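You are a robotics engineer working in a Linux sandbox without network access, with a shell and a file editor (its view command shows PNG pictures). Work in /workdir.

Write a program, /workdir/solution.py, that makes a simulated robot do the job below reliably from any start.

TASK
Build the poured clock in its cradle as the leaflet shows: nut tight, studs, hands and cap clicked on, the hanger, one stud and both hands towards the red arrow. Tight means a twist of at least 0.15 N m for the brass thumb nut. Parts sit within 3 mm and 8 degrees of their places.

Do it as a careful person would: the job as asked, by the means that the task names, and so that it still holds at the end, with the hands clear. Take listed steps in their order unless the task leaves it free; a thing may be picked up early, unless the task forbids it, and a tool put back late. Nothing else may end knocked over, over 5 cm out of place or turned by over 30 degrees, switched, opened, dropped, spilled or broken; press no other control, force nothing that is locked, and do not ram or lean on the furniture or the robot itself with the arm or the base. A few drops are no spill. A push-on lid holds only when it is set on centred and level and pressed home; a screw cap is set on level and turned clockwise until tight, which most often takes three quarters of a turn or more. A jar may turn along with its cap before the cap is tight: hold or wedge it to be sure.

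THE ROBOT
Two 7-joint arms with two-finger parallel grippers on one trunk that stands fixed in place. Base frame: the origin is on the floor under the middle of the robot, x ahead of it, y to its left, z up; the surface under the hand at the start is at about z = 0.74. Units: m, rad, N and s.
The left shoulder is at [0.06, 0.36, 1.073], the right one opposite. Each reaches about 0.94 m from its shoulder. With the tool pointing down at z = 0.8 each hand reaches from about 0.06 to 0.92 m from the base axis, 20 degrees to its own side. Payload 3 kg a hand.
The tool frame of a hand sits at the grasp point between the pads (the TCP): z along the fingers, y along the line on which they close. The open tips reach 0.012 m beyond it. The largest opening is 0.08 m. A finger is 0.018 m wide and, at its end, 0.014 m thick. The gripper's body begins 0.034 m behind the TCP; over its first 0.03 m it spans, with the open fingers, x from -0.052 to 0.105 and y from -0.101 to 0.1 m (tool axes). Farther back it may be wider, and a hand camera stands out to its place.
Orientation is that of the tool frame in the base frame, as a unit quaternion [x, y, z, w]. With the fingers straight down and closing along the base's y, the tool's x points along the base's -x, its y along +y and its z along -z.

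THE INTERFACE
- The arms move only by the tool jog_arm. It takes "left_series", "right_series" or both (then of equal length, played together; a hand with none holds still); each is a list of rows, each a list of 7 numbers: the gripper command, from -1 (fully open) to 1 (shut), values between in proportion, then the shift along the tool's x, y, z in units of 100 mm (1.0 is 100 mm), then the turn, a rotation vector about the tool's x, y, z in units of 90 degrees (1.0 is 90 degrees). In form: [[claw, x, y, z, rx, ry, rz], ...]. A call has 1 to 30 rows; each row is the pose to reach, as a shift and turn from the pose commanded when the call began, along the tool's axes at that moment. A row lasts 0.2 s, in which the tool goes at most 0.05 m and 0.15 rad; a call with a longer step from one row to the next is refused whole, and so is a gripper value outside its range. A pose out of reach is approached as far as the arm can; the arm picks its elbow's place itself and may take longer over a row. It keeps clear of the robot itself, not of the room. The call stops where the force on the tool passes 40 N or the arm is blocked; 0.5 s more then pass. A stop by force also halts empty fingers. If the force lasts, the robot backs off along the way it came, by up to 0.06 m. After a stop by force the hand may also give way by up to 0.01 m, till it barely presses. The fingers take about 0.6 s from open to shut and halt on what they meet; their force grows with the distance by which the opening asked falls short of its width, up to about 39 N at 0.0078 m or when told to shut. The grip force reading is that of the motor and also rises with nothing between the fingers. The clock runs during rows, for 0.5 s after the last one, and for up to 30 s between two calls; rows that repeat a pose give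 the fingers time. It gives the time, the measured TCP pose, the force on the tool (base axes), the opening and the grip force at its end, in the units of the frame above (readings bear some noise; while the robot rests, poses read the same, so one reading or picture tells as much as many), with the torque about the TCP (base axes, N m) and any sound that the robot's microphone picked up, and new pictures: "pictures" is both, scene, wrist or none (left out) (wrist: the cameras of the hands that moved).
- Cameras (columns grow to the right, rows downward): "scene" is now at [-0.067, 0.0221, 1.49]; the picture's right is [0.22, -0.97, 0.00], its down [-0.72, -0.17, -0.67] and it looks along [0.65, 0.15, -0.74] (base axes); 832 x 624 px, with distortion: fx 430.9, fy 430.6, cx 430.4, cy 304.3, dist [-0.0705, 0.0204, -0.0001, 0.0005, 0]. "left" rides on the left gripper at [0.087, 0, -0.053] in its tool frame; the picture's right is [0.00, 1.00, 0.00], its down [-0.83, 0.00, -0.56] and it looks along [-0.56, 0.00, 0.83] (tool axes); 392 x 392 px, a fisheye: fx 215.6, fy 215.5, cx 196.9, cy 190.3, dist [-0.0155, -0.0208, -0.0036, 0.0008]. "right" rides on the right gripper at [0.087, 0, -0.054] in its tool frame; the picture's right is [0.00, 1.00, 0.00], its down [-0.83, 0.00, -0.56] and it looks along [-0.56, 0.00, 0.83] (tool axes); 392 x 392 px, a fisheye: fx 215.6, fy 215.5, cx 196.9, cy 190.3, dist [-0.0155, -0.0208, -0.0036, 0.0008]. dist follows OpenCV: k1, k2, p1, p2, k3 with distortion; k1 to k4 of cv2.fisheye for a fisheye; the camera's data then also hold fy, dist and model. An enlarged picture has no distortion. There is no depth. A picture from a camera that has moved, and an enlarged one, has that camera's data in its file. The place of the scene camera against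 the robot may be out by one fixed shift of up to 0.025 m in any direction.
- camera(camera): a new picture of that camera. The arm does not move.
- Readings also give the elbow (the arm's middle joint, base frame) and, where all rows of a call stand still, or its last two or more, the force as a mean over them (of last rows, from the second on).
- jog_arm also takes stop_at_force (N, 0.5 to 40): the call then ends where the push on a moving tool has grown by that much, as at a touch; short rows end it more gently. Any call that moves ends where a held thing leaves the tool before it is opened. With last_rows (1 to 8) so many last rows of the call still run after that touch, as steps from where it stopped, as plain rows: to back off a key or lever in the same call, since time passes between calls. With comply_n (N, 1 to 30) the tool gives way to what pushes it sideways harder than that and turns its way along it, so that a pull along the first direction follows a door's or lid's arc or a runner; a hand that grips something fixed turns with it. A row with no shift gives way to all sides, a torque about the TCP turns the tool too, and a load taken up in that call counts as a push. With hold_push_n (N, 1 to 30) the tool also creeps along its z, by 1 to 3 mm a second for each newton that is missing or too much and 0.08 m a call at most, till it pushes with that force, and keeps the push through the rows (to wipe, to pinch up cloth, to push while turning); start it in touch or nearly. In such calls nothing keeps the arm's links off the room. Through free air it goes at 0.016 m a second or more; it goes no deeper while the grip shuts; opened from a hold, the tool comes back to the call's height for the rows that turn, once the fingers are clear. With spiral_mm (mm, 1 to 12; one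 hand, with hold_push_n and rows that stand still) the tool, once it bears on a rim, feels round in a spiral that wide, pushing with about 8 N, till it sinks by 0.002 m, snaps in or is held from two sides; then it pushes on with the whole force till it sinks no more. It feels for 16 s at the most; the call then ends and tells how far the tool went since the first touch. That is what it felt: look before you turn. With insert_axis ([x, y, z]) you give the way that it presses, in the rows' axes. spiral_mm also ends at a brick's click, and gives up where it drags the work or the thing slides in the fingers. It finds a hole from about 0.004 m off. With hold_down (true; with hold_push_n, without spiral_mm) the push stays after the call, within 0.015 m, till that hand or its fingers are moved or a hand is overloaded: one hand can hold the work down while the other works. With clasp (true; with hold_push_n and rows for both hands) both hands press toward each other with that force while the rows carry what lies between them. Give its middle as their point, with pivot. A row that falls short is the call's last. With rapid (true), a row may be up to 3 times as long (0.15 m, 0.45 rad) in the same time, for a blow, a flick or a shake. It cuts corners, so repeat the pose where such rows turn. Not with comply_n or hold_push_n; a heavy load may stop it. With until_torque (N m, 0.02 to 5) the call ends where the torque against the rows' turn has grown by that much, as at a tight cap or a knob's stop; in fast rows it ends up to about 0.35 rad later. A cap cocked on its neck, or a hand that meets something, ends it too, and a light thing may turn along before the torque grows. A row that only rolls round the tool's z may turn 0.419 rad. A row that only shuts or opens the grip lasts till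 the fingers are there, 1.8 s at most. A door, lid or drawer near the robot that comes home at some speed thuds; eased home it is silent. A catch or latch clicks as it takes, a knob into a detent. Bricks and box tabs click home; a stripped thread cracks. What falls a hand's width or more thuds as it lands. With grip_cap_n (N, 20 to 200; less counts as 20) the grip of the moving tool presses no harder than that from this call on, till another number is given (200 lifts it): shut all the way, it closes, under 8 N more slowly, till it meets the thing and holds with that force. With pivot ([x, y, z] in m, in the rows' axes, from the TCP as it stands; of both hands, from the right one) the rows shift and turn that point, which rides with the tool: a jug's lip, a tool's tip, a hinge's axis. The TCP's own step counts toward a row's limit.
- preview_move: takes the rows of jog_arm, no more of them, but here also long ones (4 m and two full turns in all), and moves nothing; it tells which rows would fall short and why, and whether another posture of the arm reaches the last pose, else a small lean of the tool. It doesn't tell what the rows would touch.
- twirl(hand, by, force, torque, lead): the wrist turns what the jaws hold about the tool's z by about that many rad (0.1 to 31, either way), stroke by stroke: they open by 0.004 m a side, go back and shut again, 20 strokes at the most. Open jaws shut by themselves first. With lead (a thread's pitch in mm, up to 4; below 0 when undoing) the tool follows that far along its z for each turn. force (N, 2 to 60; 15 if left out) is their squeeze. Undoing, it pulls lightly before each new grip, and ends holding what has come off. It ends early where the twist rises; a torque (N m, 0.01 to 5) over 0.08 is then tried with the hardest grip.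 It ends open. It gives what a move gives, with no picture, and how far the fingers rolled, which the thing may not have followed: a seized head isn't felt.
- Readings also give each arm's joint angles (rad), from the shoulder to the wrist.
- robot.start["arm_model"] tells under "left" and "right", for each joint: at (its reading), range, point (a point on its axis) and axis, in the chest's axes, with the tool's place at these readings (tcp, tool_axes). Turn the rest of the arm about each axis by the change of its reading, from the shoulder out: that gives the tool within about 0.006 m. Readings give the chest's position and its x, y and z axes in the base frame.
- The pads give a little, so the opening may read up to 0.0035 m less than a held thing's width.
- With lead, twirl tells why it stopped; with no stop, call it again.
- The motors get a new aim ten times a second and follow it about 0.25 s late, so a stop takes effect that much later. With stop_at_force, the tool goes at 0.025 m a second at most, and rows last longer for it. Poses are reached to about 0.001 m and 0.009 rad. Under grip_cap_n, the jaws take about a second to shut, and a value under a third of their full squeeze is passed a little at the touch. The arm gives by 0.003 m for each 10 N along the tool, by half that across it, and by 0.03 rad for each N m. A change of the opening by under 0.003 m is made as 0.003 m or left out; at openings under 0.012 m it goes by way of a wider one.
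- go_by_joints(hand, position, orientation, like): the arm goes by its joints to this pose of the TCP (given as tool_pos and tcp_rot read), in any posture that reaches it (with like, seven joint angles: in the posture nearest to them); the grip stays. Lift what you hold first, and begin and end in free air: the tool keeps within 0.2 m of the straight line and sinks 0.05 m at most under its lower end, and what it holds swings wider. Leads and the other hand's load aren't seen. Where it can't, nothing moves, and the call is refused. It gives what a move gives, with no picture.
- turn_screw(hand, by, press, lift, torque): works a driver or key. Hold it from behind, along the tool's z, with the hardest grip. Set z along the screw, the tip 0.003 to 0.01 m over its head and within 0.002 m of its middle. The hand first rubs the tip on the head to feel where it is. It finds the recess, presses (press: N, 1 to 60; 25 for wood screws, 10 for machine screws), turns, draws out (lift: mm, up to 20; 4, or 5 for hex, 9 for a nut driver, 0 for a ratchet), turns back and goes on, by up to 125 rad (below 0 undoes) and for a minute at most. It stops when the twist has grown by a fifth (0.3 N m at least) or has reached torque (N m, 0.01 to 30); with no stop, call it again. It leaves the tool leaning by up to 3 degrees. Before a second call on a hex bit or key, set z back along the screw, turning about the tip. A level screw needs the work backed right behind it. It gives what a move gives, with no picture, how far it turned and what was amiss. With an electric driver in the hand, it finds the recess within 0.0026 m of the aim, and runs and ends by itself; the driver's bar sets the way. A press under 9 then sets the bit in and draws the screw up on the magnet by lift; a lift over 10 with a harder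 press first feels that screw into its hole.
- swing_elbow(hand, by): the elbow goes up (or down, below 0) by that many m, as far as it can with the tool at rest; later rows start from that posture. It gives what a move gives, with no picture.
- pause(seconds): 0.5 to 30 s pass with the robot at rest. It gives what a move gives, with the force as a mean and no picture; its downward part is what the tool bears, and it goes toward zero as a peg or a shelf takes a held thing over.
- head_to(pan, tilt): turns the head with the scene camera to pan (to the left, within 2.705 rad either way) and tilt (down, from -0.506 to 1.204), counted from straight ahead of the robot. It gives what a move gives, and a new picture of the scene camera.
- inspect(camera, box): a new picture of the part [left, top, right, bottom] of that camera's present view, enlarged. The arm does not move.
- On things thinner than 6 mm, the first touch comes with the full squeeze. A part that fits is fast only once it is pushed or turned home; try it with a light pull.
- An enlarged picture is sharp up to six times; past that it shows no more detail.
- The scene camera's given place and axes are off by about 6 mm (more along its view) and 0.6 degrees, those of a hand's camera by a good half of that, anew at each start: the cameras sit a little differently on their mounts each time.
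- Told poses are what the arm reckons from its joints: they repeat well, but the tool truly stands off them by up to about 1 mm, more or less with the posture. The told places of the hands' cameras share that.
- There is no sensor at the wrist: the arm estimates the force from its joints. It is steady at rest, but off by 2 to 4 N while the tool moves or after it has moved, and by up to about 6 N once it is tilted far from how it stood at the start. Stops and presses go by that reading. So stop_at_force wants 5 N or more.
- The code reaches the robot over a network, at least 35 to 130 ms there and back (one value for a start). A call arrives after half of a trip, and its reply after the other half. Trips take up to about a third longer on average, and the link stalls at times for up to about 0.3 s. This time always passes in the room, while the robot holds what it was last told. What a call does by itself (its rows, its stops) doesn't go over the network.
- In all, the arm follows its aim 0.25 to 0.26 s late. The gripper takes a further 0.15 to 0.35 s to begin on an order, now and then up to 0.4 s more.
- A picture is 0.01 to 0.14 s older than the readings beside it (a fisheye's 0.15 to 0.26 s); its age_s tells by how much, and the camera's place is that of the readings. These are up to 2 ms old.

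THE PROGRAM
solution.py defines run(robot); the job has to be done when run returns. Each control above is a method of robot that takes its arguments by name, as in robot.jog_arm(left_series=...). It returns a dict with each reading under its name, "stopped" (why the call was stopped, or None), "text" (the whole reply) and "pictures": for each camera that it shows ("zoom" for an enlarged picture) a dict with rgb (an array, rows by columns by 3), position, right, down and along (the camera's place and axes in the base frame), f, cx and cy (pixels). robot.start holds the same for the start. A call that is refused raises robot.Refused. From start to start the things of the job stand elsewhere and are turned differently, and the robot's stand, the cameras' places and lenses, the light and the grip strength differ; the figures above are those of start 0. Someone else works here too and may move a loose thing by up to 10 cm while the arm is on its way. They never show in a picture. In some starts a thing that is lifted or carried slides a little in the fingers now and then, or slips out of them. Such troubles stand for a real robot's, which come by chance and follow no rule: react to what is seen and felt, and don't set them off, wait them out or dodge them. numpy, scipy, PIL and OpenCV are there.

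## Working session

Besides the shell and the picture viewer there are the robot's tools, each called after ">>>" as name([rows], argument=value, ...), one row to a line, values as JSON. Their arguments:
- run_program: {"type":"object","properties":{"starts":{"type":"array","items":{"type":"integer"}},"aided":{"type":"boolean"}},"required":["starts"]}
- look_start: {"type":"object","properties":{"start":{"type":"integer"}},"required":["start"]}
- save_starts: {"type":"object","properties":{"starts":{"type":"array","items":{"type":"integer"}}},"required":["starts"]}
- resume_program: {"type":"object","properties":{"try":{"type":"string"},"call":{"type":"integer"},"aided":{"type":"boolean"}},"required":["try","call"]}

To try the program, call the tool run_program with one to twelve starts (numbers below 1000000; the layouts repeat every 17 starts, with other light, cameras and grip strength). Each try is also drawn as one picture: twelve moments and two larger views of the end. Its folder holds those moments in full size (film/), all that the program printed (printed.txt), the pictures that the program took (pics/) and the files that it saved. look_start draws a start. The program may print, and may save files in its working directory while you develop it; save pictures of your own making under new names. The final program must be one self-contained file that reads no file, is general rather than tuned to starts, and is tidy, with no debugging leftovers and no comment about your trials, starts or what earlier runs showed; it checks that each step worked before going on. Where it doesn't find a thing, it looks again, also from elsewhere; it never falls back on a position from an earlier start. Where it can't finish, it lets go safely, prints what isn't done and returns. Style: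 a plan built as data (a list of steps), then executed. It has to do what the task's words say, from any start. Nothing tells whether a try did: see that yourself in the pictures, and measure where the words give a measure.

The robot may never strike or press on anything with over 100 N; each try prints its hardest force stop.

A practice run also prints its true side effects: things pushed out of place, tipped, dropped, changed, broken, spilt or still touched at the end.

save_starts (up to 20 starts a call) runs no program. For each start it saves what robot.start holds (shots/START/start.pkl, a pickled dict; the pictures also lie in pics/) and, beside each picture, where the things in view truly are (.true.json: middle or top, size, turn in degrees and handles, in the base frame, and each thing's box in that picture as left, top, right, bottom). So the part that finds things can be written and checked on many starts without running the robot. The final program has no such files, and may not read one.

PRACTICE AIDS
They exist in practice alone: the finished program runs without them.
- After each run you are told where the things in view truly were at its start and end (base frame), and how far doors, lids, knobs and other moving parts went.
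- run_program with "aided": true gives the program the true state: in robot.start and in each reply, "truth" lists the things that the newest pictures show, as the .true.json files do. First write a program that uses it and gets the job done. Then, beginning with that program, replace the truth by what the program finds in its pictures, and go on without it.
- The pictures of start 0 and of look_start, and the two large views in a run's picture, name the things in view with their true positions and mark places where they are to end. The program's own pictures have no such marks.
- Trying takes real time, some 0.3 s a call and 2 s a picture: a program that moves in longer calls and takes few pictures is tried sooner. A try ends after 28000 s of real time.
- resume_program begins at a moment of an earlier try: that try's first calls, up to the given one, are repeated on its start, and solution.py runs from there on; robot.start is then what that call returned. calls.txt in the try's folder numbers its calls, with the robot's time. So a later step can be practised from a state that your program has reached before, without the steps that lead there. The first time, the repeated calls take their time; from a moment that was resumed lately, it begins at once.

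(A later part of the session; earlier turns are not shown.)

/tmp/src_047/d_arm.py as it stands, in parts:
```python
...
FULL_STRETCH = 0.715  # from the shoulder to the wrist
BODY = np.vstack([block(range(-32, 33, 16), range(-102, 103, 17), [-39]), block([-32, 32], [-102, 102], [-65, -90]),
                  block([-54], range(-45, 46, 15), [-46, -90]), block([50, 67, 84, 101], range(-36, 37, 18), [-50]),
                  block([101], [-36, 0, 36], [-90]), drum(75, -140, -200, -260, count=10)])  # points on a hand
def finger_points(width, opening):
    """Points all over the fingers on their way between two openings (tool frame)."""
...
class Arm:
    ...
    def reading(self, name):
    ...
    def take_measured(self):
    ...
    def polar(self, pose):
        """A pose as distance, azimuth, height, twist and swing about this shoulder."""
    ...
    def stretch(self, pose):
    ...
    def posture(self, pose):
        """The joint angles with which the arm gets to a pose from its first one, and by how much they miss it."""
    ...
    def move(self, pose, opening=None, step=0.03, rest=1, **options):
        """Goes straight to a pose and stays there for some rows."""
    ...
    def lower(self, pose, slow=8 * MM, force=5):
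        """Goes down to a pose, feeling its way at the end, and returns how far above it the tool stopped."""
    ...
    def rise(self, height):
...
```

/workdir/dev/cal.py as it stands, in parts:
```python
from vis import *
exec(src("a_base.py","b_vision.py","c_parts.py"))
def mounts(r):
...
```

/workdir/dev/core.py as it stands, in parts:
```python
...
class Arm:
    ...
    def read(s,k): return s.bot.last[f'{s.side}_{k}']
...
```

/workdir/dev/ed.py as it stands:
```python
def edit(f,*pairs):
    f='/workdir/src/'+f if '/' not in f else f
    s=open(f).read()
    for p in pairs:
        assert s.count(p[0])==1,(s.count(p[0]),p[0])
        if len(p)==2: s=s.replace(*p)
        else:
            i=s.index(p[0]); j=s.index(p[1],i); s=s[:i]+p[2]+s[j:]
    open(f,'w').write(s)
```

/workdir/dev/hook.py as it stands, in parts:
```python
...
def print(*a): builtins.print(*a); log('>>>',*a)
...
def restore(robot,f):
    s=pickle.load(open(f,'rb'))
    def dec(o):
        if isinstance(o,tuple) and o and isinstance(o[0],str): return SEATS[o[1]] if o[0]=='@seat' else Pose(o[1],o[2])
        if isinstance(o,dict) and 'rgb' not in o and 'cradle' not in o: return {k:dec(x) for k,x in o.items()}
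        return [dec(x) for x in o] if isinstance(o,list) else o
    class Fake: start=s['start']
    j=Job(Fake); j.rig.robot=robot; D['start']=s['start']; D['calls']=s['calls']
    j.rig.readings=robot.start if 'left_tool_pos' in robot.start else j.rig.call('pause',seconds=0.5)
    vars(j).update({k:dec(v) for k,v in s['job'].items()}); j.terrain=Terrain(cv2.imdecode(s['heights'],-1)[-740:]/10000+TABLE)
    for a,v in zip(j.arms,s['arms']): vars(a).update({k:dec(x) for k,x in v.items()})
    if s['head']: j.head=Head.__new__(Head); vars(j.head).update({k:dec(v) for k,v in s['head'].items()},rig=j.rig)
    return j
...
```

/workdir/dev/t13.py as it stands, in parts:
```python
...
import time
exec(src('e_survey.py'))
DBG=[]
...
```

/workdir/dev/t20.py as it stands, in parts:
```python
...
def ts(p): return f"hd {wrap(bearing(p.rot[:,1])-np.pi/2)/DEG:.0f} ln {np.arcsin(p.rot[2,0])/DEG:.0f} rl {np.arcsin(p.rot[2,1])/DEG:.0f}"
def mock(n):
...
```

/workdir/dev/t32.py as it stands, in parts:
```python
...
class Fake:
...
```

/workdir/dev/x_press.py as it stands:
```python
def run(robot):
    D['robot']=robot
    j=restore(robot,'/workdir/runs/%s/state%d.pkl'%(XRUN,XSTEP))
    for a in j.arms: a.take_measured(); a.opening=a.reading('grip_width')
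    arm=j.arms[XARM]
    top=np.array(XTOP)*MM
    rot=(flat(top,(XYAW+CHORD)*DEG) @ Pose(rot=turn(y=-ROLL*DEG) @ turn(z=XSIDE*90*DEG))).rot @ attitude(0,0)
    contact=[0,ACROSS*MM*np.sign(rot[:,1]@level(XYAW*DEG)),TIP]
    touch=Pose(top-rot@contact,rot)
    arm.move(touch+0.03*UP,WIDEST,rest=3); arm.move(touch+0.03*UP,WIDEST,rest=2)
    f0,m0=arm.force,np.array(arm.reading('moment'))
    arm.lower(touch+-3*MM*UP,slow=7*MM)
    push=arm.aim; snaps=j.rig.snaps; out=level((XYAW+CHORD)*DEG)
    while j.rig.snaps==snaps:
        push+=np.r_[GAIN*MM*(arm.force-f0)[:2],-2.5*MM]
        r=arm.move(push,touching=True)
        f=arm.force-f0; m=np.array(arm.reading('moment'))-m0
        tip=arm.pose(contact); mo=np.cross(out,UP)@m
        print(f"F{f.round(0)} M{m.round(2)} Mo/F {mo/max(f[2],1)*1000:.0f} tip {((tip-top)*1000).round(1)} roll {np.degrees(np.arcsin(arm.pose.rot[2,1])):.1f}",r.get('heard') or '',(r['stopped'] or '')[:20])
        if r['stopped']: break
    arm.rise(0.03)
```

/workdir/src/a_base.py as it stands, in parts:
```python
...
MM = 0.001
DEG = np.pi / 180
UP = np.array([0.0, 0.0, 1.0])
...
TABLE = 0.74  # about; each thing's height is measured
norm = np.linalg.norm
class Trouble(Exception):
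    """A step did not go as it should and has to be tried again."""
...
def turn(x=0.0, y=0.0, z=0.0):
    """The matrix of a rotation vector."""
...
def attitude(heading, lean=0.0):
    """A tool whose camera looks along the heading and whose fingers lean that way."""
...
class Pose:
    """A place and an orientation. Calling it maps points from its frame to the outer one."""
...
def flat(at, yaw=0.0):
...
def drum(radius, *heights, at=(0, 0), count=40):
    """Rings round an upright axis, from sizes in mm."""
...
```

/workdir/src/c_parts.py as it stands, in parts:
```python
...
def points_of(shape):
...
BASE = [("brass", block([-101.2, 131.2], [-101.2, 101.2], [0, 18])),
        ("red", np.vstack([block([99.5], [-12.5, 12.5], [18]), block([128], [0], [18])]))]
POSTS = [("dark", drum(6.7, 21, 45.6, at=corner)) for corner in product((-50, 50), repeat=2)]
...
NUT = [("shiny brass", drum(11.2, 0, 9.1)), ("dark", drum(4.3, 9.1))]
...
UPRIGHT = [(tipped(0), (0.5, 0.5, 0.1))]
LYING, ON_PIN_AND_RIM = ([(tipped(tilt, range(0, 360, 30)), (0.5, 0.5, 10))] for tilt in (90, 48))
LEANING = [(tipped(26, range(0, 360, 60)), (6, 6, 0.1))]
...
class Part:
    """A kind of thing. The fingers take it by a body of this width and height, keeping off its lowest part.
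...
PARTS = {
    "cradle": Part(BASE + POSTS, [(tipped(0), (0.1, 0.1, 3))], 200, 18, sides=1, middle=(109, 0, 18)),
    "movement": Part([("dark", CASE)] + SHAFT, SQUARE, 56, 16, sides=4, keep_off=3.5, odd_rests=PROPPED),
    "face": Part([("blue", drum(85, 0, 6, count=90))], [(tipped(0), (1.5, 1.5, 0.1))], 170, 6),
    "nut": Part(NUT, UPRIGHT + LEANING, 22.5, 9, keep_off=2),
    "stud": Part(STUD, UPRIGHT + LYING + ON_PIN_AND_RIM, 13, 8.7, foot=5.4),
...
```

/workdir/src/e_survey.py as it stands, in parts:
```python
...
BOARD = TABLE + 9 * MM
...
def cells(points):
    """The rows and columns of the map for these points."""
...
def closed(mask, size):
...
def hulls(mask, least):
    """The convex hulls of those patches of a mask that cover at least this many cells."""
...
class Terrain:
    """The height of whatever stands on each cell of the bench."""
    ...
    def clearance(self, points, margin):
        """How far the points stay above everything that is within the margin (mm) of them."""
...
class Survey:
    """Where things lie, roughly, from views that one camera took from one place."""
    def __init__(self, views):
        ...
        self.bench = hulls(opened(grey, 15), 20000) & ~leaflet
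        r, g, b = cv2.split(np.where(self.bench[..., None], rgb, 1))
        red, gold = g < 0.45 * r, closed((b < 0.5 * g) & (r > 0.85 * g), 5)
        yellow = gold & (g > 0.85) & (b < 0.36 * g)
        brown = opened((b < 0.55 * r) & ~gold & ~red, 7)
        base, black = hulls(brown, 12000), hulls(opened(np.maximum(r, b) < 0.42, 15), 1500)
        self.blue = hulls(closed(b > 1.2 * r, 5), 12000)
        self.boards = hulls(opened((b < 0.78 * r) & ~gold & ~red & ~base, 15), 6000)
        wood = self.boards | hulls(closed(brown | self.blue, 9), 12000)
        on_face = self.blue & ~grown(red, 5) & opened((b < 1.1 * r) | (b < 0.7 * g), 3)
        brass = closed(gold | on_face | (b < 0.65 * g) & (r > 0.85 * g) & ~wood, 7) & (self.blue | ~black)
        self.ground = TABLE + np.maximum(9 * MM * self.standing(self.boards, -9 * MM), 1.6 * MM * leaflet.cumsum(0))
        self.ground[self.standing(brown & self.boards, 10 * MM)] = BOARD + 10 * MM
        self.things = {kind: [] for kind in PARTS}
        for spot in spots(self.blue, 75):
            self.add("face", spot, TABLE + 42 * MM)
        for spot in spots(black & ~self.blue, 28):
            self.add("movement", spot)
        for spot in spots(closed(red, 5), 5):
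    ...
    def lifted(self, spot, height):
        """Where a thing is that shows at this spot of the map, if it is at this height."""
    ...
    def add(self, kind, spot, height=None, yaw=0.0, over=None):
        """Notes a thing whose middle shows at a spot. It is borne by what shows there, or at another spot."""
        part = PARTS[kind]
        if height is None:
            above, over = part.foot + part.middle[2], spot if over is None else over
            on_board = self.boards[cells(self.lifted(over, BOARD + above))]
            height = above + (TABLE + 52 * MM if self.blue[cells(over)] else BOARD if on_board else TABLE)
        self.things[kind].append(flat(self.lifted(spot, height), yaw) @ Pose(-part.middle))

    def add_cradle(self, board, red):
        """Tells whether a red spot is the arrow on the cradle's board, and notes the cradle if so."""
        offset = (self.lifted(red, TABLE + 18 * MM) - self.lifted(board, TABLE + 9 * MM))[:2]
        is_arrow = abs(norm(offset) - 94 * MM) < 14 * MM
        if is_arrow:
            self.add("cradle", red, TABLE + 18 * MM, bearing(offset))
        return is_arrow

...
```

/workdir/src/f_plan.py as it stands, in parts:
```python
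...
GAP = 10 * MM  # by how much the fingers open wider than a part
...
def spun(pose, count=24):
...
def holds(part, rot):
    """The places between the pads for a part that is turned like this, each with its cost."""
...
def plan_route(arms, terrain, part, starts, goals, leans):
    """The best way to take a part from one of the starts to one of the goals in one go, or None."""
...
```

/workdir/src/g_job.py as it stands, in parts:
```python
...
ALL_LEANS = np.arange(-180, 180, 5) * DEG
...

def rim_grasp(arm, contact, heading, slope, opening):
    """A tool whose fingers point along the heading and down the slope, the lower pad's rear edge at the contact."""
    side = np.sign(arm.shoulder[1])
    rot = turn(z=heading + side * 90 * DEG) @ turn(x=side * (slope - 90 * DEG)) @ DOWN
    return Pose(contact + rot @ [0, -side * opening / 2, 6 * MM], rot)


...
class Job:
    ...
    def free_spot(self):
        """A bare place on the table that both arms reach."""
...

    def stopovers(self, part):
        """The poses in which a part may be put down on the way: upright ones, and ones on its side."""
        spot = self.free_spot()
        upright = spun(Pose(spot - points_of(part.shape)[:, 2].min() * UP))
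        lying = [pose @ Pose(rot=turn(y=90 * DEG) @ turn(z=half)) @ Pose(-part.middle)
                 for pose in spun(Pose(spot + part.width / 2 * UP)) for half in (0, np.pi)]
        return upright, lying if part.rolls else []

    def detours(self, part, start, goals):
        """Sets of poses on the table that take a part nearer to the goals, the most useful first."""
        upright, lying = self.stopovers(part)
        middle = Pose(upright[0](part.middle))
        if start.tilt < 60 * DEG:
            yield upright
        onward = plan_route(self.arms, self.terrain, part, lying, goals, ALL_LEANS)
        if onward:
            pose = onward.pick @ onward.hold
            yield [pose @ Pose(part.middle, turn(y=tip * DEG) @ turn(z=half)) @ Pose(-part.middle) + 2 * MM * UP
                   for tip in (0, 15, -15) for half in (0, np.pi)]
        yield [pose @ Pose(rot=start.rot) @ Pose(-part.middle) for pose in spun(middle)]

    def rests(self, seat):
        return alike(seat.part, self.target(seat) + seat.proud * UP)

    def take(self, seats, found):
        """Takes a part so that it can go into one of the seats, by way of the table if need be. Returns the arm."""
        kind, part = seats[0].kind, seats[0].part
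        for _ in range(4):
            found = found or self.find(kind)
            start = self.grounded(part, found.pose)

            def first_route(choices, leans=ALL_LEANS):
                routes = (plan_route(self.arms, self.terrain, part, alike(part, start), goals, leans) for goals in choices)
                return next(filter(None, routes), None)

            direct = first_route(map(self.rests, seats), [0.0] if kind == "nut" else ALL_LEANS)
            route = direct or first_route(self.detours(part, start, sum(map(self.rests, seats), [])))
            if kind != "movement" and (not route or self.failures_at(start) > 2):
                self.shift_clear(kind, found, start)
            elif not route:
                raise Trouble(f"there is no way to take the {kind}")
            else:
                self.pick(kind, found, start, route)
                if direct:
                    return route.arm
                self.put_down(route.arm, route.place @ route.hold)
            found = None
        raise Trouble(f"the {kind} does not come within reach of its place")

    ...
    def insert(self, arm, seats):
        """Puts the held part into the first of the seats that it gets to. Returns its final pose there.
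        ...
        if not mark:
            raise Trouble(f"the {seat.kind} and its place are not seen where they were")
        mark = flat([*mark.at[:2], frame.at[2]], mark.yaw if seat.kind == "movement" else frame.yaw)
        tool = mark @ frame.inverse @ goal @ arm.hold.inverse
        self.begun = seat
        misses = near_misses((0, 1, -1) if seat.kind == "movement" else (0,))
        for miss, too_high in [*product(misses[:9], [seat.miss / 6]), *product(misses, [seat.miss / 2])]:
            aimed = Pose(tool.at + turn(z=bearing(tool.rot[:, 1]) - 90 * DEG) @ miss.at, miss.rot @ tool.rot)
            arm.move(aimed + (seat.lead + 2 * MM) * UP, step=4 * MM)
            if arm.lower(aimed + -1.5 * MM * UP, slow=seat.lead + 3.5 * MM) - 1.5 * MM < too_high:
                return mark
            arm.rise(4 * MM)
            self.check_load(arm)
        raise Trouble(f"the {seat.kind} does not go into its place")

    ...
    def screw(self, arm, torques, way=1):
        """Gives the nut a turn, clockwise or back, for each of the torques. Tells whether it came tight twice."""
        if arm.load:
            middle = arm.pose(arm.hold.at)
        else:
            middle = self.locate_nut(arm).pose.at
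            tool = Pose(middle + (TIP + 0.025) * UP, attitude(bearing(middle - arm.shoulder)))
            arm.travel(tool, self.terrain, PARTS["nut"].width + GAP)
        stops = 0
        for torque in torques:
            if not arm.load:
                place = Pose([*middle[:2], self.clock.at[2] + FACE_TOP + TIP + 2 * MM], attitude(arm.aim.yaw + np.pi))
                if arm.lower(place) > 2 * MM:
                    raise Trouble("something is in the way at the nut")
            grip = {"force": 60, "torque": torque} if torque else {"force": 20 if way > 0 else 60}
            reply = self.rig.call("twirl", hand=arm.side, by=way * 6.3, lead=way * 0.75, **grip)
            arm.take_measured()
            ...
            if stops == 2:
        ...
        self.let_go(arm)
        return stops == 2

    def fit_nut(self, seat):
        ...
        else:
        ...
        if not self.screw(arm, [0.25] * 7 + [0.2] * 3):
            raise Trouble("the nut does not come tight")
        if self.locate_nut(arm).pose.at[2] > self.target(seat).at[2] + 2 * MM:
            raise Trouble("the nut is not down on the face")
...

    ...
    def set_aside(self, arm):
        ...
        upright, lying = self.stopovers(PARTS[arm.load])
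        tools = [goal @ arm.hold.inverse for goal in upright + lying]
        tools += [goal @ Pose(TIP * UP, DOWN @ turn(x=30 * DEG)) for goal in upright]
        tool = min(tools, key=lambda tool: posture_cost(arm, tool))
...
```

```bash
cd /workdir; W=170 dev/lg 051_start150 10 10 | tail -32 | cut -c1-200; dev/drops 051 | grep -v "^S[3-7] *\(ok\)\?$" | grep -v "cradle is not" | tr '\n' ' ' | sed 's/##/\n##/g; s/  */ /g' | cut -c1-900
```

```text
 route 2.3s none
 route 3.1s none
 route 7.5s right cost 8.13 mid [-4,0,13.1] pick [465.3 5.3 758,] hd 45 ln 50 rl 0 place [740.3 -52,826.6] hd 79 ln -40 rl 0
 route 1.4s none
 route 3.0s none
>>> cap clicked on: there is no room for the fingers
 survey fac:[749 -42] nut:[745 -41] stu:[752 30],[720 -109],[804 -57],[668 -23] whi:[753 -42] cap:[652 -21],[888 -139]
 obs192 fitted<identify s0.91 [889.3 -139,740.9] y0.0 t0.1 d[1.6 0.1 0.9] || cap[889, -140, 744]y127t0 stud[811, -58, 794]y65t0
 route 2.2s none
 route 3.0s none
 route 7.5s right cost 8.13 mid [-4,0,13.1] pick [465.3 5.3 758,] hd 45 ln 50 rl 0 place [740.3 -52,826.6] hd 79 ln -40 rl 0
 route 1.4s none
 route 3.0s none
>>> cap clicked on: there is no room for the fingers
 survey fac:[750 -42] nut:[745 -41] stu:[753 30],[719 -109],[804 -57],[667 -23] whi:[754 -42] cap:[652 -21],[888 -139]
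 obs194 fitted<identify s0.91 [888.3 -140.2 742.2] y0.0 t0.0 d[0.5 -1.3 2.2] || cap[889, -140, 744]y127t0 stud[811, -58, 794]y65t0
 route 2.3s none
 route 2.9s none
 route 7.3s right cost 8.13 mid [-4,0,13.1] pick [465.3 5.3 758,] hd 45 ln 50 rl 0 place [740.3 -52,826.6] hd 79 ln -40 rl 0
 route 1.2s none
 route 3.0s none
>>> cap clicked on: there is no room for the fingers
 survey fac:[750 -42] nut:[746 -42] stu:[752 30],[719 -109],[667 -24],[805 -58] whi:[754 -42] cap:[652 -21],[889 -141]
 obs196 fitted<identify s0.90 [889.3 -138.9 740.7] y0.0 t0.1 d[0.5 2.1 0.7] || cap[889, -140, 744]y127t0 stud[811, -58, 794]y65t0
 route 2.1s none
 route 3.0s none
 route 7.6s right cost 8.13 mid [-4,0,13.1] pick [465.3 5.3 758,] hd 45 ln 50 rl 0 place [740.3 -52,826.6] hd 79 ln -40 rl 0
 route 1.4s none
 route 3.2s none
>>> cap clicked on: there is no room for the fingers
>>> The clock is built.
=== end at call 927 real 2329s

## 051_start136 @105 nut[577,-124,753]y-60t0 -> @220 studs -> ok @295 studs -> ok S6 is not where it was se; @370 -> ok S8 @509 yellow[649,-63,751]y18t0 -> @531 yellow[625,-37,751]y74t0 -> ok S9 @603 white[649,-143,759]y1t0 -> @628 white[693,-22,742]y15t0 -> ok S10 @718 cap[716,-126,753]y-21t0 -> @744 cap[725,6,744]y-36t0 -> something is in the wa;+ ok 
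## 051_start138 @98 -> is not where it was se; does not come tight;++++++ tight, a hole to the a; 
## 051_start140 @101 nut[585,-73,744]y127t0 -> @223 studs -> ok @292 studs -> the part stands too hi; ok @435 studs -> has slipped out of the; ok S8 @569 yellow[678,-82,742]y14t0 -> @594 yellow[614,-50,763]y-43t0 -> ok S9 @663 white[666,-212,751]y8t0 -> @686 white[593,-99,742]y16t0 -> ok S10 @760 cap[707,-61,765]y21t0 -> is not where it was se; @810 cap[704,21,796]y36t0 -> ok 
## 051_start142 @128 nut[458,-213,744]y47t0 -> 
## 051_start145 @107 nut[617,-184,744]y126t0 -> @224 studs -> ok @286 studs -> ok @348 studs -> ok S8 @479 yellow[664,-225,742]y41t0 -> @502 yellow[657,-210,742]y45t0 -> ok S9 @565 white[634,-355,759]y0t0 -> @586 white[665,-288,754]y2t32 -> ok S10 @710 -> @733 cap[665,-194,744]y-77t0 -> ok 
## 051_start146 @101 nut[564,-88,753]y34t0 -> @206 studs -> ok @280 studs -> is not where it was se; ok @356 studs -> ok S8 @467 yellow[643,-58,751]y19t0 -> @493 yellow[606,-49,751]y23t0 -> ok S9 @561 white[654,-40,751]y55t0 -> something is in the wa; @606 white[638,39,794]y108t0 -> ok S10 @674 cap[700,-82,753]y104t0 -> @698 cap[657,58,796]y75t0 -> ok 
## 051_start148 S1 has slipped out of the; S3 is not where it was se; @136 nut[628,-63,765]y55t180 -> does not come tight;++++++ tight, a hole to the a; 
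## 051_start150 S1 has slipped out of the; @123 nut[576,-168,744]y-43t0 -> @221 studs -> ok @289 studs -> something is in the wa; ok S6 is not where it was se; @387 studs -> has slipped out of the; ok S7 something is in the wa; ok S8 @618 yellow[720,-158,742]y11t0 -> @641 yellow[693,-127,763]y-7t0 -> ok S9 @733 white[712,-261,751]y11t0 -> @755 white[683,-213,751]y1t0 -> ok S10 @815 cap[853,-379,763]y122t0 -> @837 cap[819,-212,753]y95t0 -> has slipped out of the; there is no room for t;+++++ 
```

```bash
cd /workdir; cat dev/t33.py | cut -c1-300; ls runs/051_start150/obs/survey*.jpg | tail -2; ls runs/051_start142/obs/survey02*.jpg; sed -n 1,12p dev/t32.py | cut -c1-300
```

```text
exec(open('/workdir/dev/t32.py').read().split("def one")[0])
ims=[]
for run,call,name,*at in eval(sys.argv[1]):
    f=[x for x in sorted(glob.glob(rundir(run)+'/obs/survey*.jpg')) if int(x[-8:-4])>=call][0]; v=Fake(f); L={}
    def tr(fr,ev,arg):
        if fr.f_code.co_name=='__init__' and 'views' in fr.f_locals:
            def loc(fr,ev,arg):
                if ev=='return': L.update(fr.f_locals)
                return loc
            return loc
    sys.settrace(tr); S=Survey([v]); sys.settrace(None)
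    c=np.array(at[0])/1000 if at else np.array([t for t in v.T if name in t['name']][0]['centre']); r,k=cells(S.lifted(c,BOARD) if 0 else S.eye+(c-S.eye)*(S.eye[2]-BOARD)/(S.eye[2]-c[2]))
    cut=lambda a:cv2.resize(np.ascontiguousarray(a[r-40:r+40,k-40:k+40][::-1,::-1]).astype(np.uint8),(320,320),interpolation=cv2.INTER_NEAREST)
    y=L['gold']&(L['g']>0.85)&(L['b']<0.36*L['g']) if 'seeds' not in L else L['seeds']
    ims+=[cut(np.nan_to_num(v.im)),cut(np.dstack([L['brass'],y,L['white']])*255)]
mont(ims,'/tmp/m.png',6,260)
runs/051_start150/obs/survey0907.jpg
runs/051_start150/obs/survey0918.jpg
runs/051_start142/obs/survey0229.jpg
runs/051_start142/obs/survey0251.jpg
# survey regression on saved maps with truth
exec(open('/workdir/dev/lib.py').read())
from multiprocessing import Pool
class Fake:
    def __init__(s,f):
        im=cv2.imread(f)[::-1,::-1,::-1][-740:].astype(np.float32); im[im.sum(2)<12]=np.nan; s.im=np.maximum(im,2)
        s.eye,s.T=pickle.load(open(f[:-3]+'pkl','rb')); s.camera=Pose(s.eye)
    def sample(s,p): return s.im.copy()
def one(f):
    v=Fake(f); S=Survey([v]); out=[]; tag=f.split('/')[-3][:3]+f.split('start')[1].split('/')[0]+'@'+str(int(f[-8:-4]))
    face=[np.array(t['centre']) for t in v.T if t['name']=='poured clock face']; cr=[t for t in v.T if 'cradle' in t['name']]
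    built=face and cr and norm(face[0][:2]-np.array(cr[0]['centre'][:2]))<0.05
```

```bash
cd /workdir; cat > /tmp/v.py <<'EOF'
exec(open('/workdir/dev/t32.py').read().split("def one")[0])
ims=[]
for f in ['runs/051_start150/obs/survey0918.jpg','runs/051_start142/obs/survey0251.jpg']:
    v=Fake(f); S=Survey([v])
    im=np.nan_to_num(v.im).astype(np.uint8); g=np.clip((S.ground-TABLE)*1000*10,0,255).astype(np.uint8)
    for m,c in ((S.blue,(255,0,255)),(S.ground>TABLE+0.002,(0,255,0))):
        cv2.drawContours(im,cv2.findContours(m.astype(np.uint8),cv2.RETR_LIST,cv2.CHAIN_APPROX_NONE)[0],-1,c,1)
    ims.append(im[200:740,150:850][::-1,::-1])
cv2.imwrite('/tmp/m.png',np.hstack(ims)[...,::-1])
EOF
python3 /tmp/v.py
```

```text
(no output)
```

View /tmp/m.png

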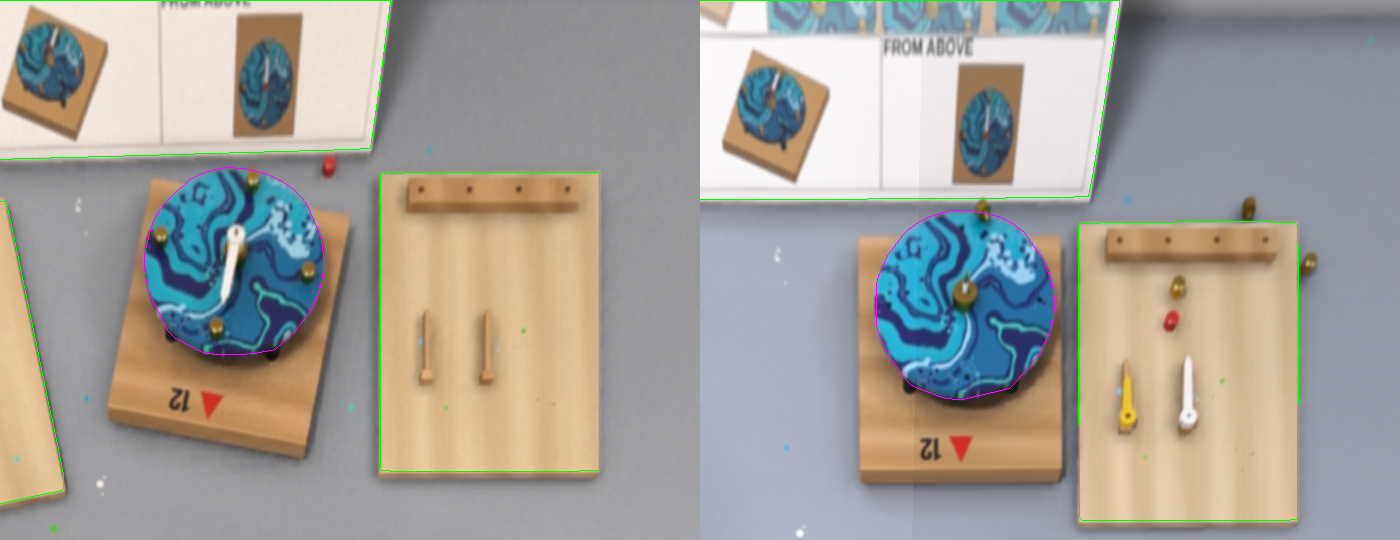

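```bash
cd /workdir; cat > /tmp/v.py <<'EOF'
__name__='x'
exec(open('/workdir/dev/t32.py').read().split("def one")[0])
exec(open('/workdir/dev/t20.py').read().split('\n',1)[1])
v=Fake('runs/051_start150/obs/survey0918.jpg'); S=Survey([v])
j,T=mock(14); print(j.clock.at,j.clock.yaw/DEG)
j.clock=flat((0.742,-0.041,TABLE),169*DEG)
ter=Terrain(S.ground,[j.clock(s) for _,s in BASE+POSTS]+[j.clock(drum(85,52)),j.clock(drum(11,61))])
part=PARTS['cap']; start=Pose((0.889,-0.140,TABLE)); arm=j.arms[1]
print((S.ground[cells(np.array([[x,-0.14,0] for x in np.arange(0.89,0.92,0.003)]))]-TABLE)*1000)
F=finger_points(part.width,part.width+GAP)
for lean in range(10,50,5):
    rot=attitude(0,lean*DEG).T; best=None
    for c,hold in holds(part,rot):
        for p in spun(start):
            t=p@hold.inverse
            m=np.array([(FULL_STRETCH-arm.stretch(t))*1000,ter.clearance(t(F),0)*1000-0.5,ter.clearance(t(BODY),10)*1000,ter.clearance(t(BODY),3)*1000,158-abs(arm.polar(t)[3]-arm.middle_twist)/DEG])
            if best is None or m[[0,1,2,4]].min()>best[0][[0,1,2,4]].min(): best=m,t
    if best: print(lean,best[0].round(1),ts(best[1]),arm.posture(best[1])[1])
EOF
python3 /tmp/v.py
```

```text
[ 0.74 -0.04  0.74] 169.0
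[ 0.   0.   0.   3.2  8.  12.8 17.6 22.4 27.2 32.  36.8]
10 [-20.9   2.4  -2.6  -2.6 113.5] hd 15 ln -10 rl 0 0.017041991675002095
15 [ -8.2   1.4  -6.5  -6.5 113.5] hd 15 ln -15 rl 0 0.004389046048144707
20 [ -5.6  -7.2  -6.9  -6.9 113.5] hd 15 ln -20 rl 0 0.0013412867764187122
25 [  4.5  -6.8  -9.9  -9.9 113.5] hd 15 ln -25 rl 0 6.007589869581863e-16
30 [ 12.1 -11.9 -13.9 -13.9 128.5] hd 30 ln -30 rl 0 3.441935654876449e-16
35 [ 19.9  -9.1 -18.1 -18.1 128.5] hd 30 ln -35 rl 0 2.67969237104249e-16
40 [ 25.1  -8.6 -23.1 -23.1 128.5] hd 30 ln -40 rl 0 3.848328689889431e-16
45 [ 29.   -5.9 -27.8 -27.8 128.5] hd 30 ln -45 rl 0 4.662711900184263e-16
```

```bash
cd /workdir; cat > /tmp/e1.py <<'EOF'
import sys; sys.path.insert(0,'/workdir/dev')
from ed import edit
edit('c_parts.py',
('''    "nut": Part(NUT, UPRIGHT + LEANING, 22.5, 9, keep_off=2),''','''    "nut": Part(NUT, UPRIGHT + LEANING, 22.5, 9, keep_off=2, odd_rests=LYING),'''))
edit('e_survey.py',
('''        """Notes a thing whose middle shows at a spot.''','''    def add_cradle(''','''        """Notes a thing whose middle shows at a spot. It is borne by what shows there, or at another spot.

        What shows just beyond the face may be on its rim or behind it, and is noted in both places.
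        """
        part, heights = PARTS[kind], [height]
        if height is None:
            above, over = part.foot + part.middle[2], spot if over is None else over
            behind, under = cells(over), cells(self.lifted(over, BOARD + above))
            heights = [] if self.blue[behind] else [above + (BOARD if self.boards[under] else TABLE)]
            heights += [above + TABLE + 52 * MM] if self.blue[behind] or self.blue[under] else []
        self.things[kind] += [flat(self.lifted(spot, height), yaw) @ Pose(-part.middle) for height in heights]

'''))
edit('g_job.py',
('''    def stopovers(self, part):''','''    def rests(self, seat):''','''    def stopovers(self, part):
        """The poses in which a part may be put down on the way: upright ones, and ones on its side."""
        spot = self.free_spot()
        upright = spun(Pose(spot - points_of(part.shape)[:, 2].min() * UP))
        lying = [pose @ Pose(rot=turn(y=90 * DEG) @ turn(z=half)) @ Pose(-part.middle)
                 for pose in spun(Pose(spot + part.width / 2 * UP)) for half in (0, np.pi)]
        return upright, lying

    def detours(self, part, start, goals):
        """Sets of poses on the table that take a part nearer to the goals, the most useful first."""
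        upright, lying = self.stopovers(part)
        if start.tilt < 60 * DEG:
            yield upright
        onward = part.rolls and plan_route(self.arms, self.terrain, part, lying, goals, ALL_LEANS)
        if onward:
            yield nearly(part, [onward.pick @ onward.hold])
        if part.rolls:
            yield [pose @ Pose(rot=start.rot) @ Pose(-part.middle) for pose in spun(Pose(upright[0](part.middle)))]

'''),
('''def rim_grasp(''','''def nearly(part, lying):
    """Poses from which a part that is let go drops into one of these lying ones."""
    return [pose @ Pose(part.middle, turn(y=tip * DEG) @ turn(z=half)) @ Pose(-part.middle) + 2 * MM * UP
            for pose, tip, half in product(lying, (0, 15, -15), (0, np.pi))]


def rim_grasp('''),
('''            direct = first_route(map(''','''            if kind != "movement" and''','''            if kind == "nut" and self.jammed:  # it is stood on its edge, to topple from there
                direct, route = None, first_route([nearly(part, self.stopovers(part)[1])])
            else:
                direct = first_route(map(self.rests, seats), [0.0] if kind == "nut" else ALL_LEANS)
                route = direct or first_route(self.detours(part, start, sum(map(self.rests, seats), [])))
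'''),
('''            arm.move(aimed + (seat.lead + 2 * MM) * UP, step=4 * MM)
''','''            arm.rise(4 * MM)
''','''            arm.move(aimed + (seat.lead + 2 * MM) * UP, step=4 * MM, stop_at_force=8)
            height = arm.lower(aimed + -1.5 * MM * UP, slow=seat.lead + 3.5 * MM) - 1.5 * MM
            if height < too_high:
                return mark
            if height > seat.lead + 3.5 * MM:
                raise Trouble(f"something is in the way at the place of the {seat.kind}")
'''),
('''Tells whether it came tight twice."""''','''Returns what stopped it, if anything.

        A stop counts when the next turn, if there is one, ends at once too.
        """'''),
('''        return stops == 2
''','''        return reply["stopped"] if stops == min(2, len(torques)) else ""
'''),
('''            raise Trouble("the nut does not come tight")
''','''            self.jammed = "come off" in self.screw(arm, [None], way=-1)
            raise Trouble("the nut does not take the thread this way up" if self.jammed else "the nut is not tight")
'''),
('''        tools = [goal @ arm.hold.inverse for goal in upright + lying]
''','''        tools = [goal @ arm.hold.inverse for goal in upright + lying * PARTS[arm.load].rolls]
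'''))
EOF
python3 /tmp/e1.py; grep -n "" src/g_job.py | sed -n '/def take/,/def shift_clear/p' | cut -d: -f2-; timeout 900 python3 dev/t32.py 2>&1 | tail -15 | cut -c1-300; dev/mk 3 7 051_start138 3; grep -n "=== step\|>>> nut" runs/051_start138/log.txt | head -6
```

```text
    def take(self, seats, found):
        """Takes a part so that it can go into one of the seats, by way of the table if need be. Returns the arm."""
        kind, part = seats[0].kind, seats[0].part
        for _ in range(4):
            found = found or self.find(kind)
            start = self.grounded(part, found.pose)

            def first_route(choices, leans=ALL_LEANS):
                routes = (plan_route(self.arms, self.terrain, part, alike(part, start), goals, leans) for goals in choices)
                return next(filter(None, routes), None)

            if kind == "nut" and self.jammed:  # it is stood on its edge, to topple from there
                direct, route = None, first_route([nearly(part, self.stopovers(part)[1])])
            else:
                direct = first_route(map(self.rests, seats), [0.0] if kind == "nut" else ALL_LEANS)
                route = direct or first_route(self.detours(part, start, sum(map(self.rests, seats), [])))
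            if kind != "movement" and (not route or self.failures_at(start) > 2):
                self.shift_clear(kind, found, start)
            elif not route:
                raise Trouble(f"there is no way to take the {kind}")
            else:
                self.pick(kind, found, start, route)
                if direct:
                    return route.arm
                self.put_down(route.arm, route.place @ route.hold)
            found = None
        raise Trouble(f"the {kind} does not come within reach of its place")

    def shift_clear(self, kind, found, start):
334 maps
050121 false nut[78,6] @746x4; 050121 false nut[75,7] @768x1; 050128 z yel -13 @456x1; 050128 false nut[70,-11] @1170x2; 050129 false whi[56,67] @332x2; 050129 false whi[56,68] @354x6; 050129 false whi[59,69] @398x1; 050129 false nut[64,4] @733x1; 050131 false nut[72,-7] @691x1; 050131 false cap[82,
=== step 3 at call 74 real 166s: nut tight, a stud hole to the arrow
1:=== step 0 at call 0 real 0s: look over the bench
15:=== step 1 at call 16 real 34s: movement into the nest, hanger to the arrow
46:=== step 2 at call 45 real 93s: face over the shaft
73:=== step 3 at call 74 real 166s: nut tight, a stud hole to the arrow
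94:>>> nut tight, a stud hole to the arrow: the nut was dropped
105:>>> nut tight, a stud hole to the arrow: the nut is not where it was seen
```

```bash
cd /workdir; python3 - <<'EOF'
import sys; sys.path.insert(0,'/workdir/dev')
from ed import edit
edit('/workdir/dev/hook.py',("    if s['head']: j.head","    for a in j.arms:\n        if norm(a.aim.at-a.pose.at)>0.004: a.take_measured(); a.opening=a.reading('grip_width')\n    if s['head']: j.head"))
EOF
sed -n '94,108p' runs/051_start138/log.txt | cut -c1-110; dev/mk 3 7 051_start138 3; timeout 900 python3 dev/t32.py 2>&1 | tail -1 | tr ';' '\n' | grep -v "^ *050" | tr '\n' ';' | cut -c1-2500
```

```text
>>> nut tight, a stud hole to the arrow: the nut was dropped
95 187s let_go<recover r [ 663.  -326.5  816.5] hd 96 ln -26 rl 3 F[ 1. -0.  0.] w43.3  
96 189s rise<let_go r [ 663.6 -326.8  846.1] hd 96 ln -26 rl 3 F[ 0. -0. -1.] w43.3  
97 194s travel<park r [ 338.9 -499.2 1009.4] hd -15 ln 0 rl -0 F[ 0.  0. -0.] w43.3   J[-0.7 -0.7  0.3  2.9  0
98 196s park<park r [ 340.1 -499.7 1009.5] hd -15 ln 0 rl -0 F[-0. -0.  1.] w43.3   J[-0.2 -0.7 -0.3  2.9 -0.2
   survey fac:[716 73] nut:[645 -398] stu:[812 -149],[796 -279],[859 -351],[738 -201],[700 72] yel:[654 -191] 
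   TRUE 
101 198s travel<examine r [ 340.1 -499.8 1009.6] hd -15 ln 0 rl -0 F[-0. -0.  1.] w43.3   J[-0.2 -0.7 -0.3  2.
102 204s travel<examine r [ 708.5 -374.9  824. ] hd 46 ln -0 rl -0 F[ 1. -1. -1.] w79.9   J[ 0.1  0.6 -0.1  1.
104 206s travel<examine r [ 623.7 -377.7  793. ] hd 46 ln -0 rl -0 F[-1. -2.  0.] w79.9   J[ 0.1  0.5 -0.1  2.
   obs28 fitted<identify s0.43 [ 645.1 -398.   742.5] yaw 0.0 tilt 0.0 d[-0.3  0.3  2.5] || nut[573, -456, 744
>>> nut tight, a stud hole to the arrow: the nut is not where it was seen
106 208s let_go<recover r [ 623.6 -377.7  793. ] hd 46 ln -0 rl -0 F[-1. -2.  0.] w79.9  
107 209s rise<let_go r [ 624.1 -377.7  822.9] hd 46 ln -0 rl -0 F[ 0. -0. -0.] w79.9  
108 214s travel<park r [ 340.4 -499.  1010.3] hd -15 ln 0 rl -0 F[ 0. -0.  1.] w79.9   J[-0.2 -0.7 -0.3  2.9 -
=== step 3 at call 74 real 166s: nut tight, a stud hole to the arrow
 051140 z stu -21 @294x1; 051140 z yel -13 @596x1; 051140 miss cap[707,-61,765] @762x1; 051142 z stu -51 @251x1; 051142 false stu[77,-9] @251x1; 051146 false nut[63,4] @608x1; 051148 z nut -20 @138x1; 051150 z stu -21 @291x4; 051150 false nut[79,-15] @389x1; 051150 miss stu[768,-142,768] @389x1; 051150 z yel -13 @643x1;
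```

```bash
cd /workdir; cat > /tmp/e1.py <<'EOF'
import sys; sys.path.insert(0,'/workdir/dev')
from ed import edit
edit('e_survey.py',
('''        wood = self.boards | hulls(closed(brown | self.blue, 9), 12000)
''','''        self.tops = np.where(hulls(closed(brown | self.blue, 9), 12000), 18, 9 * self.boards) * MM  # what bears a thing
'''),
("& (r > 0.85 * g) & ~wood, 7)","& (r > 0.85 * g) & (self.tops == 0), 7)"),
("[above + (BOARD if self.boards[under] else TABLE)]","[above + TABLE + self.tops[under]]"))
EOF
python3 /tmp/e1.py; sed -i 's/self\.boards/boards/g' src/e_survey.py; grep -n "boards" src/*.py dev/t3[23].py | cut -c1-170;  timeout 900 python3 dev/t32.py 2>&1 | tail -1 | tr ';' '\n' | grep -v "false" | tr '\n' ';' | cut -c1-2500; dev/mk 3 7 051_start138 3
```

```text
src/e_survey.py:86:        boards = hulls(opened((b < 0.78 * r) & ~gold & ~red & ~base, 15), 6000)
src/e_survey.py:87:        self.tops = np.where(hulls(closed(brown | self.blue, 9), 12000), 18, 9 * boards) * MM  # what bears a thing
src/e_survey.py:90:        self.ground = TABLE + np.maximum(9 * MM * self.standing(boards, -9 * MM), 1.6 * MM * leaflet.cumsum(0))
src/e_survey.py:91:        self.ground[self.standing(brown & boards, 10 * MM)] = BOARD + 10 * MM
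 051140 miss cap[707,-61,765] @762x1; 051142 z stu -33 @251x1; 051150 miss stu[768,-142,768] @389x1;
=== step 3 at call 74 real 166s: nut tight, a stud hole to the arrow
```

>>> resume_program(try="051_start138", call=108, aided=true)

```text
start 138: the program ran to its end; ended at 1927 s after 594 calls; force stops 0; side effects: none; picture: runs/052_start138/film.png
truly, at the start (base frame, m): clock cradle middle [0.724, 0.07, 0.763], turned -105.0 degrees; black clock movement middle [0.605, 0.279, 0.773], turned 65.0 degrees; poured clock face middle [0.76, 0.345, 0.782], turned -85.0 degrees; brass thumb nut middle [0.632, -0.375, 0.75], turned -14.0 degrees; brass hour stud middle [0.741, -0.201, 0.756], turned 4.0 degrees; brass hour stud middle [0.803, -0.28, 0.756], turned -124.0 degrees; brass hour stud middle [0.815, -0.148, 0.756], turned -149.0 degrees; short yellow hand middle [0.675, -0.188, 0.759], turned -86.0 degrees; long white hand middle [0.689, -0.248, 0.759], turned -86.0 degrees; red centre cap middle [0.806, -0.34, 0.753], turned -164.0 degrees; clock face board middle [0.71, 0.341, 0.759], turned -85.0 degrees; clock hand board middle [0.718, -0.25, 0.749], turned -86.0 degrees; clock leaflet middle [0.993, 0.05, 0.873], turned -90.0 degrees
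truly, at the end (base frame, m): clock cradle middle [0.724, 0.07, 0.763], turned -105.0 degrees; black clock movement middle [0.717, 0.071, 0.794], turned -105.0 degrees; poured clock face middle [0.709, 0.073, 0.789], turned -107.0 degrees; brass thumb nut middle [0.464, 0.004, 0.744], turned -90.0 degrees; brass hour stud middle [0.741, -0.201, 0.756], turned 4.0 degrees; brass hour stud middle [0.803, -0.28, 0.756], turned -124.0 degrees; brass hour stud middle [0.815, -0.148, 0.756], turned -149.0 degrees; brass hour stud middle [0.874, -0.356, 0.747], turned -89.0 degrees; short yellow hand middle [0.675, -0.188, 0.759], turned -86.0 degrees; long white hand middle [0.689, -0.247, 0.759], turned -86.0 degrees; red centre cap middle [0.806, -0.34, 0.753], turned -164.0 degrees
nut tight, a stud hole to the arrow: the nut does not take the thread this way up
nut tight, a stud hole to the arrow: the nut has slipped out of the fingers
nut tight, a stud hole to the arrow: the nut is not where it was seen
nut tight, a stud hole to the arrow: the nut is not where it was seen
nut tight, a stud hole to the arrow: the nut does not come within reach of its place
nut tight, a stud hole to the arrow: the nut does not come within reach of its place
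nut tight, a stud hole to the arrow: the nut does not come within reach of its place
Not done: nut tight, a stud hole to the arrow; first stud clicked in; second stud clicked in; third stud clicked in; fourth stud clicked in; yellow hand clicked on, to the arrow; white hand clicked on, to the arrow; cap clicked on
```

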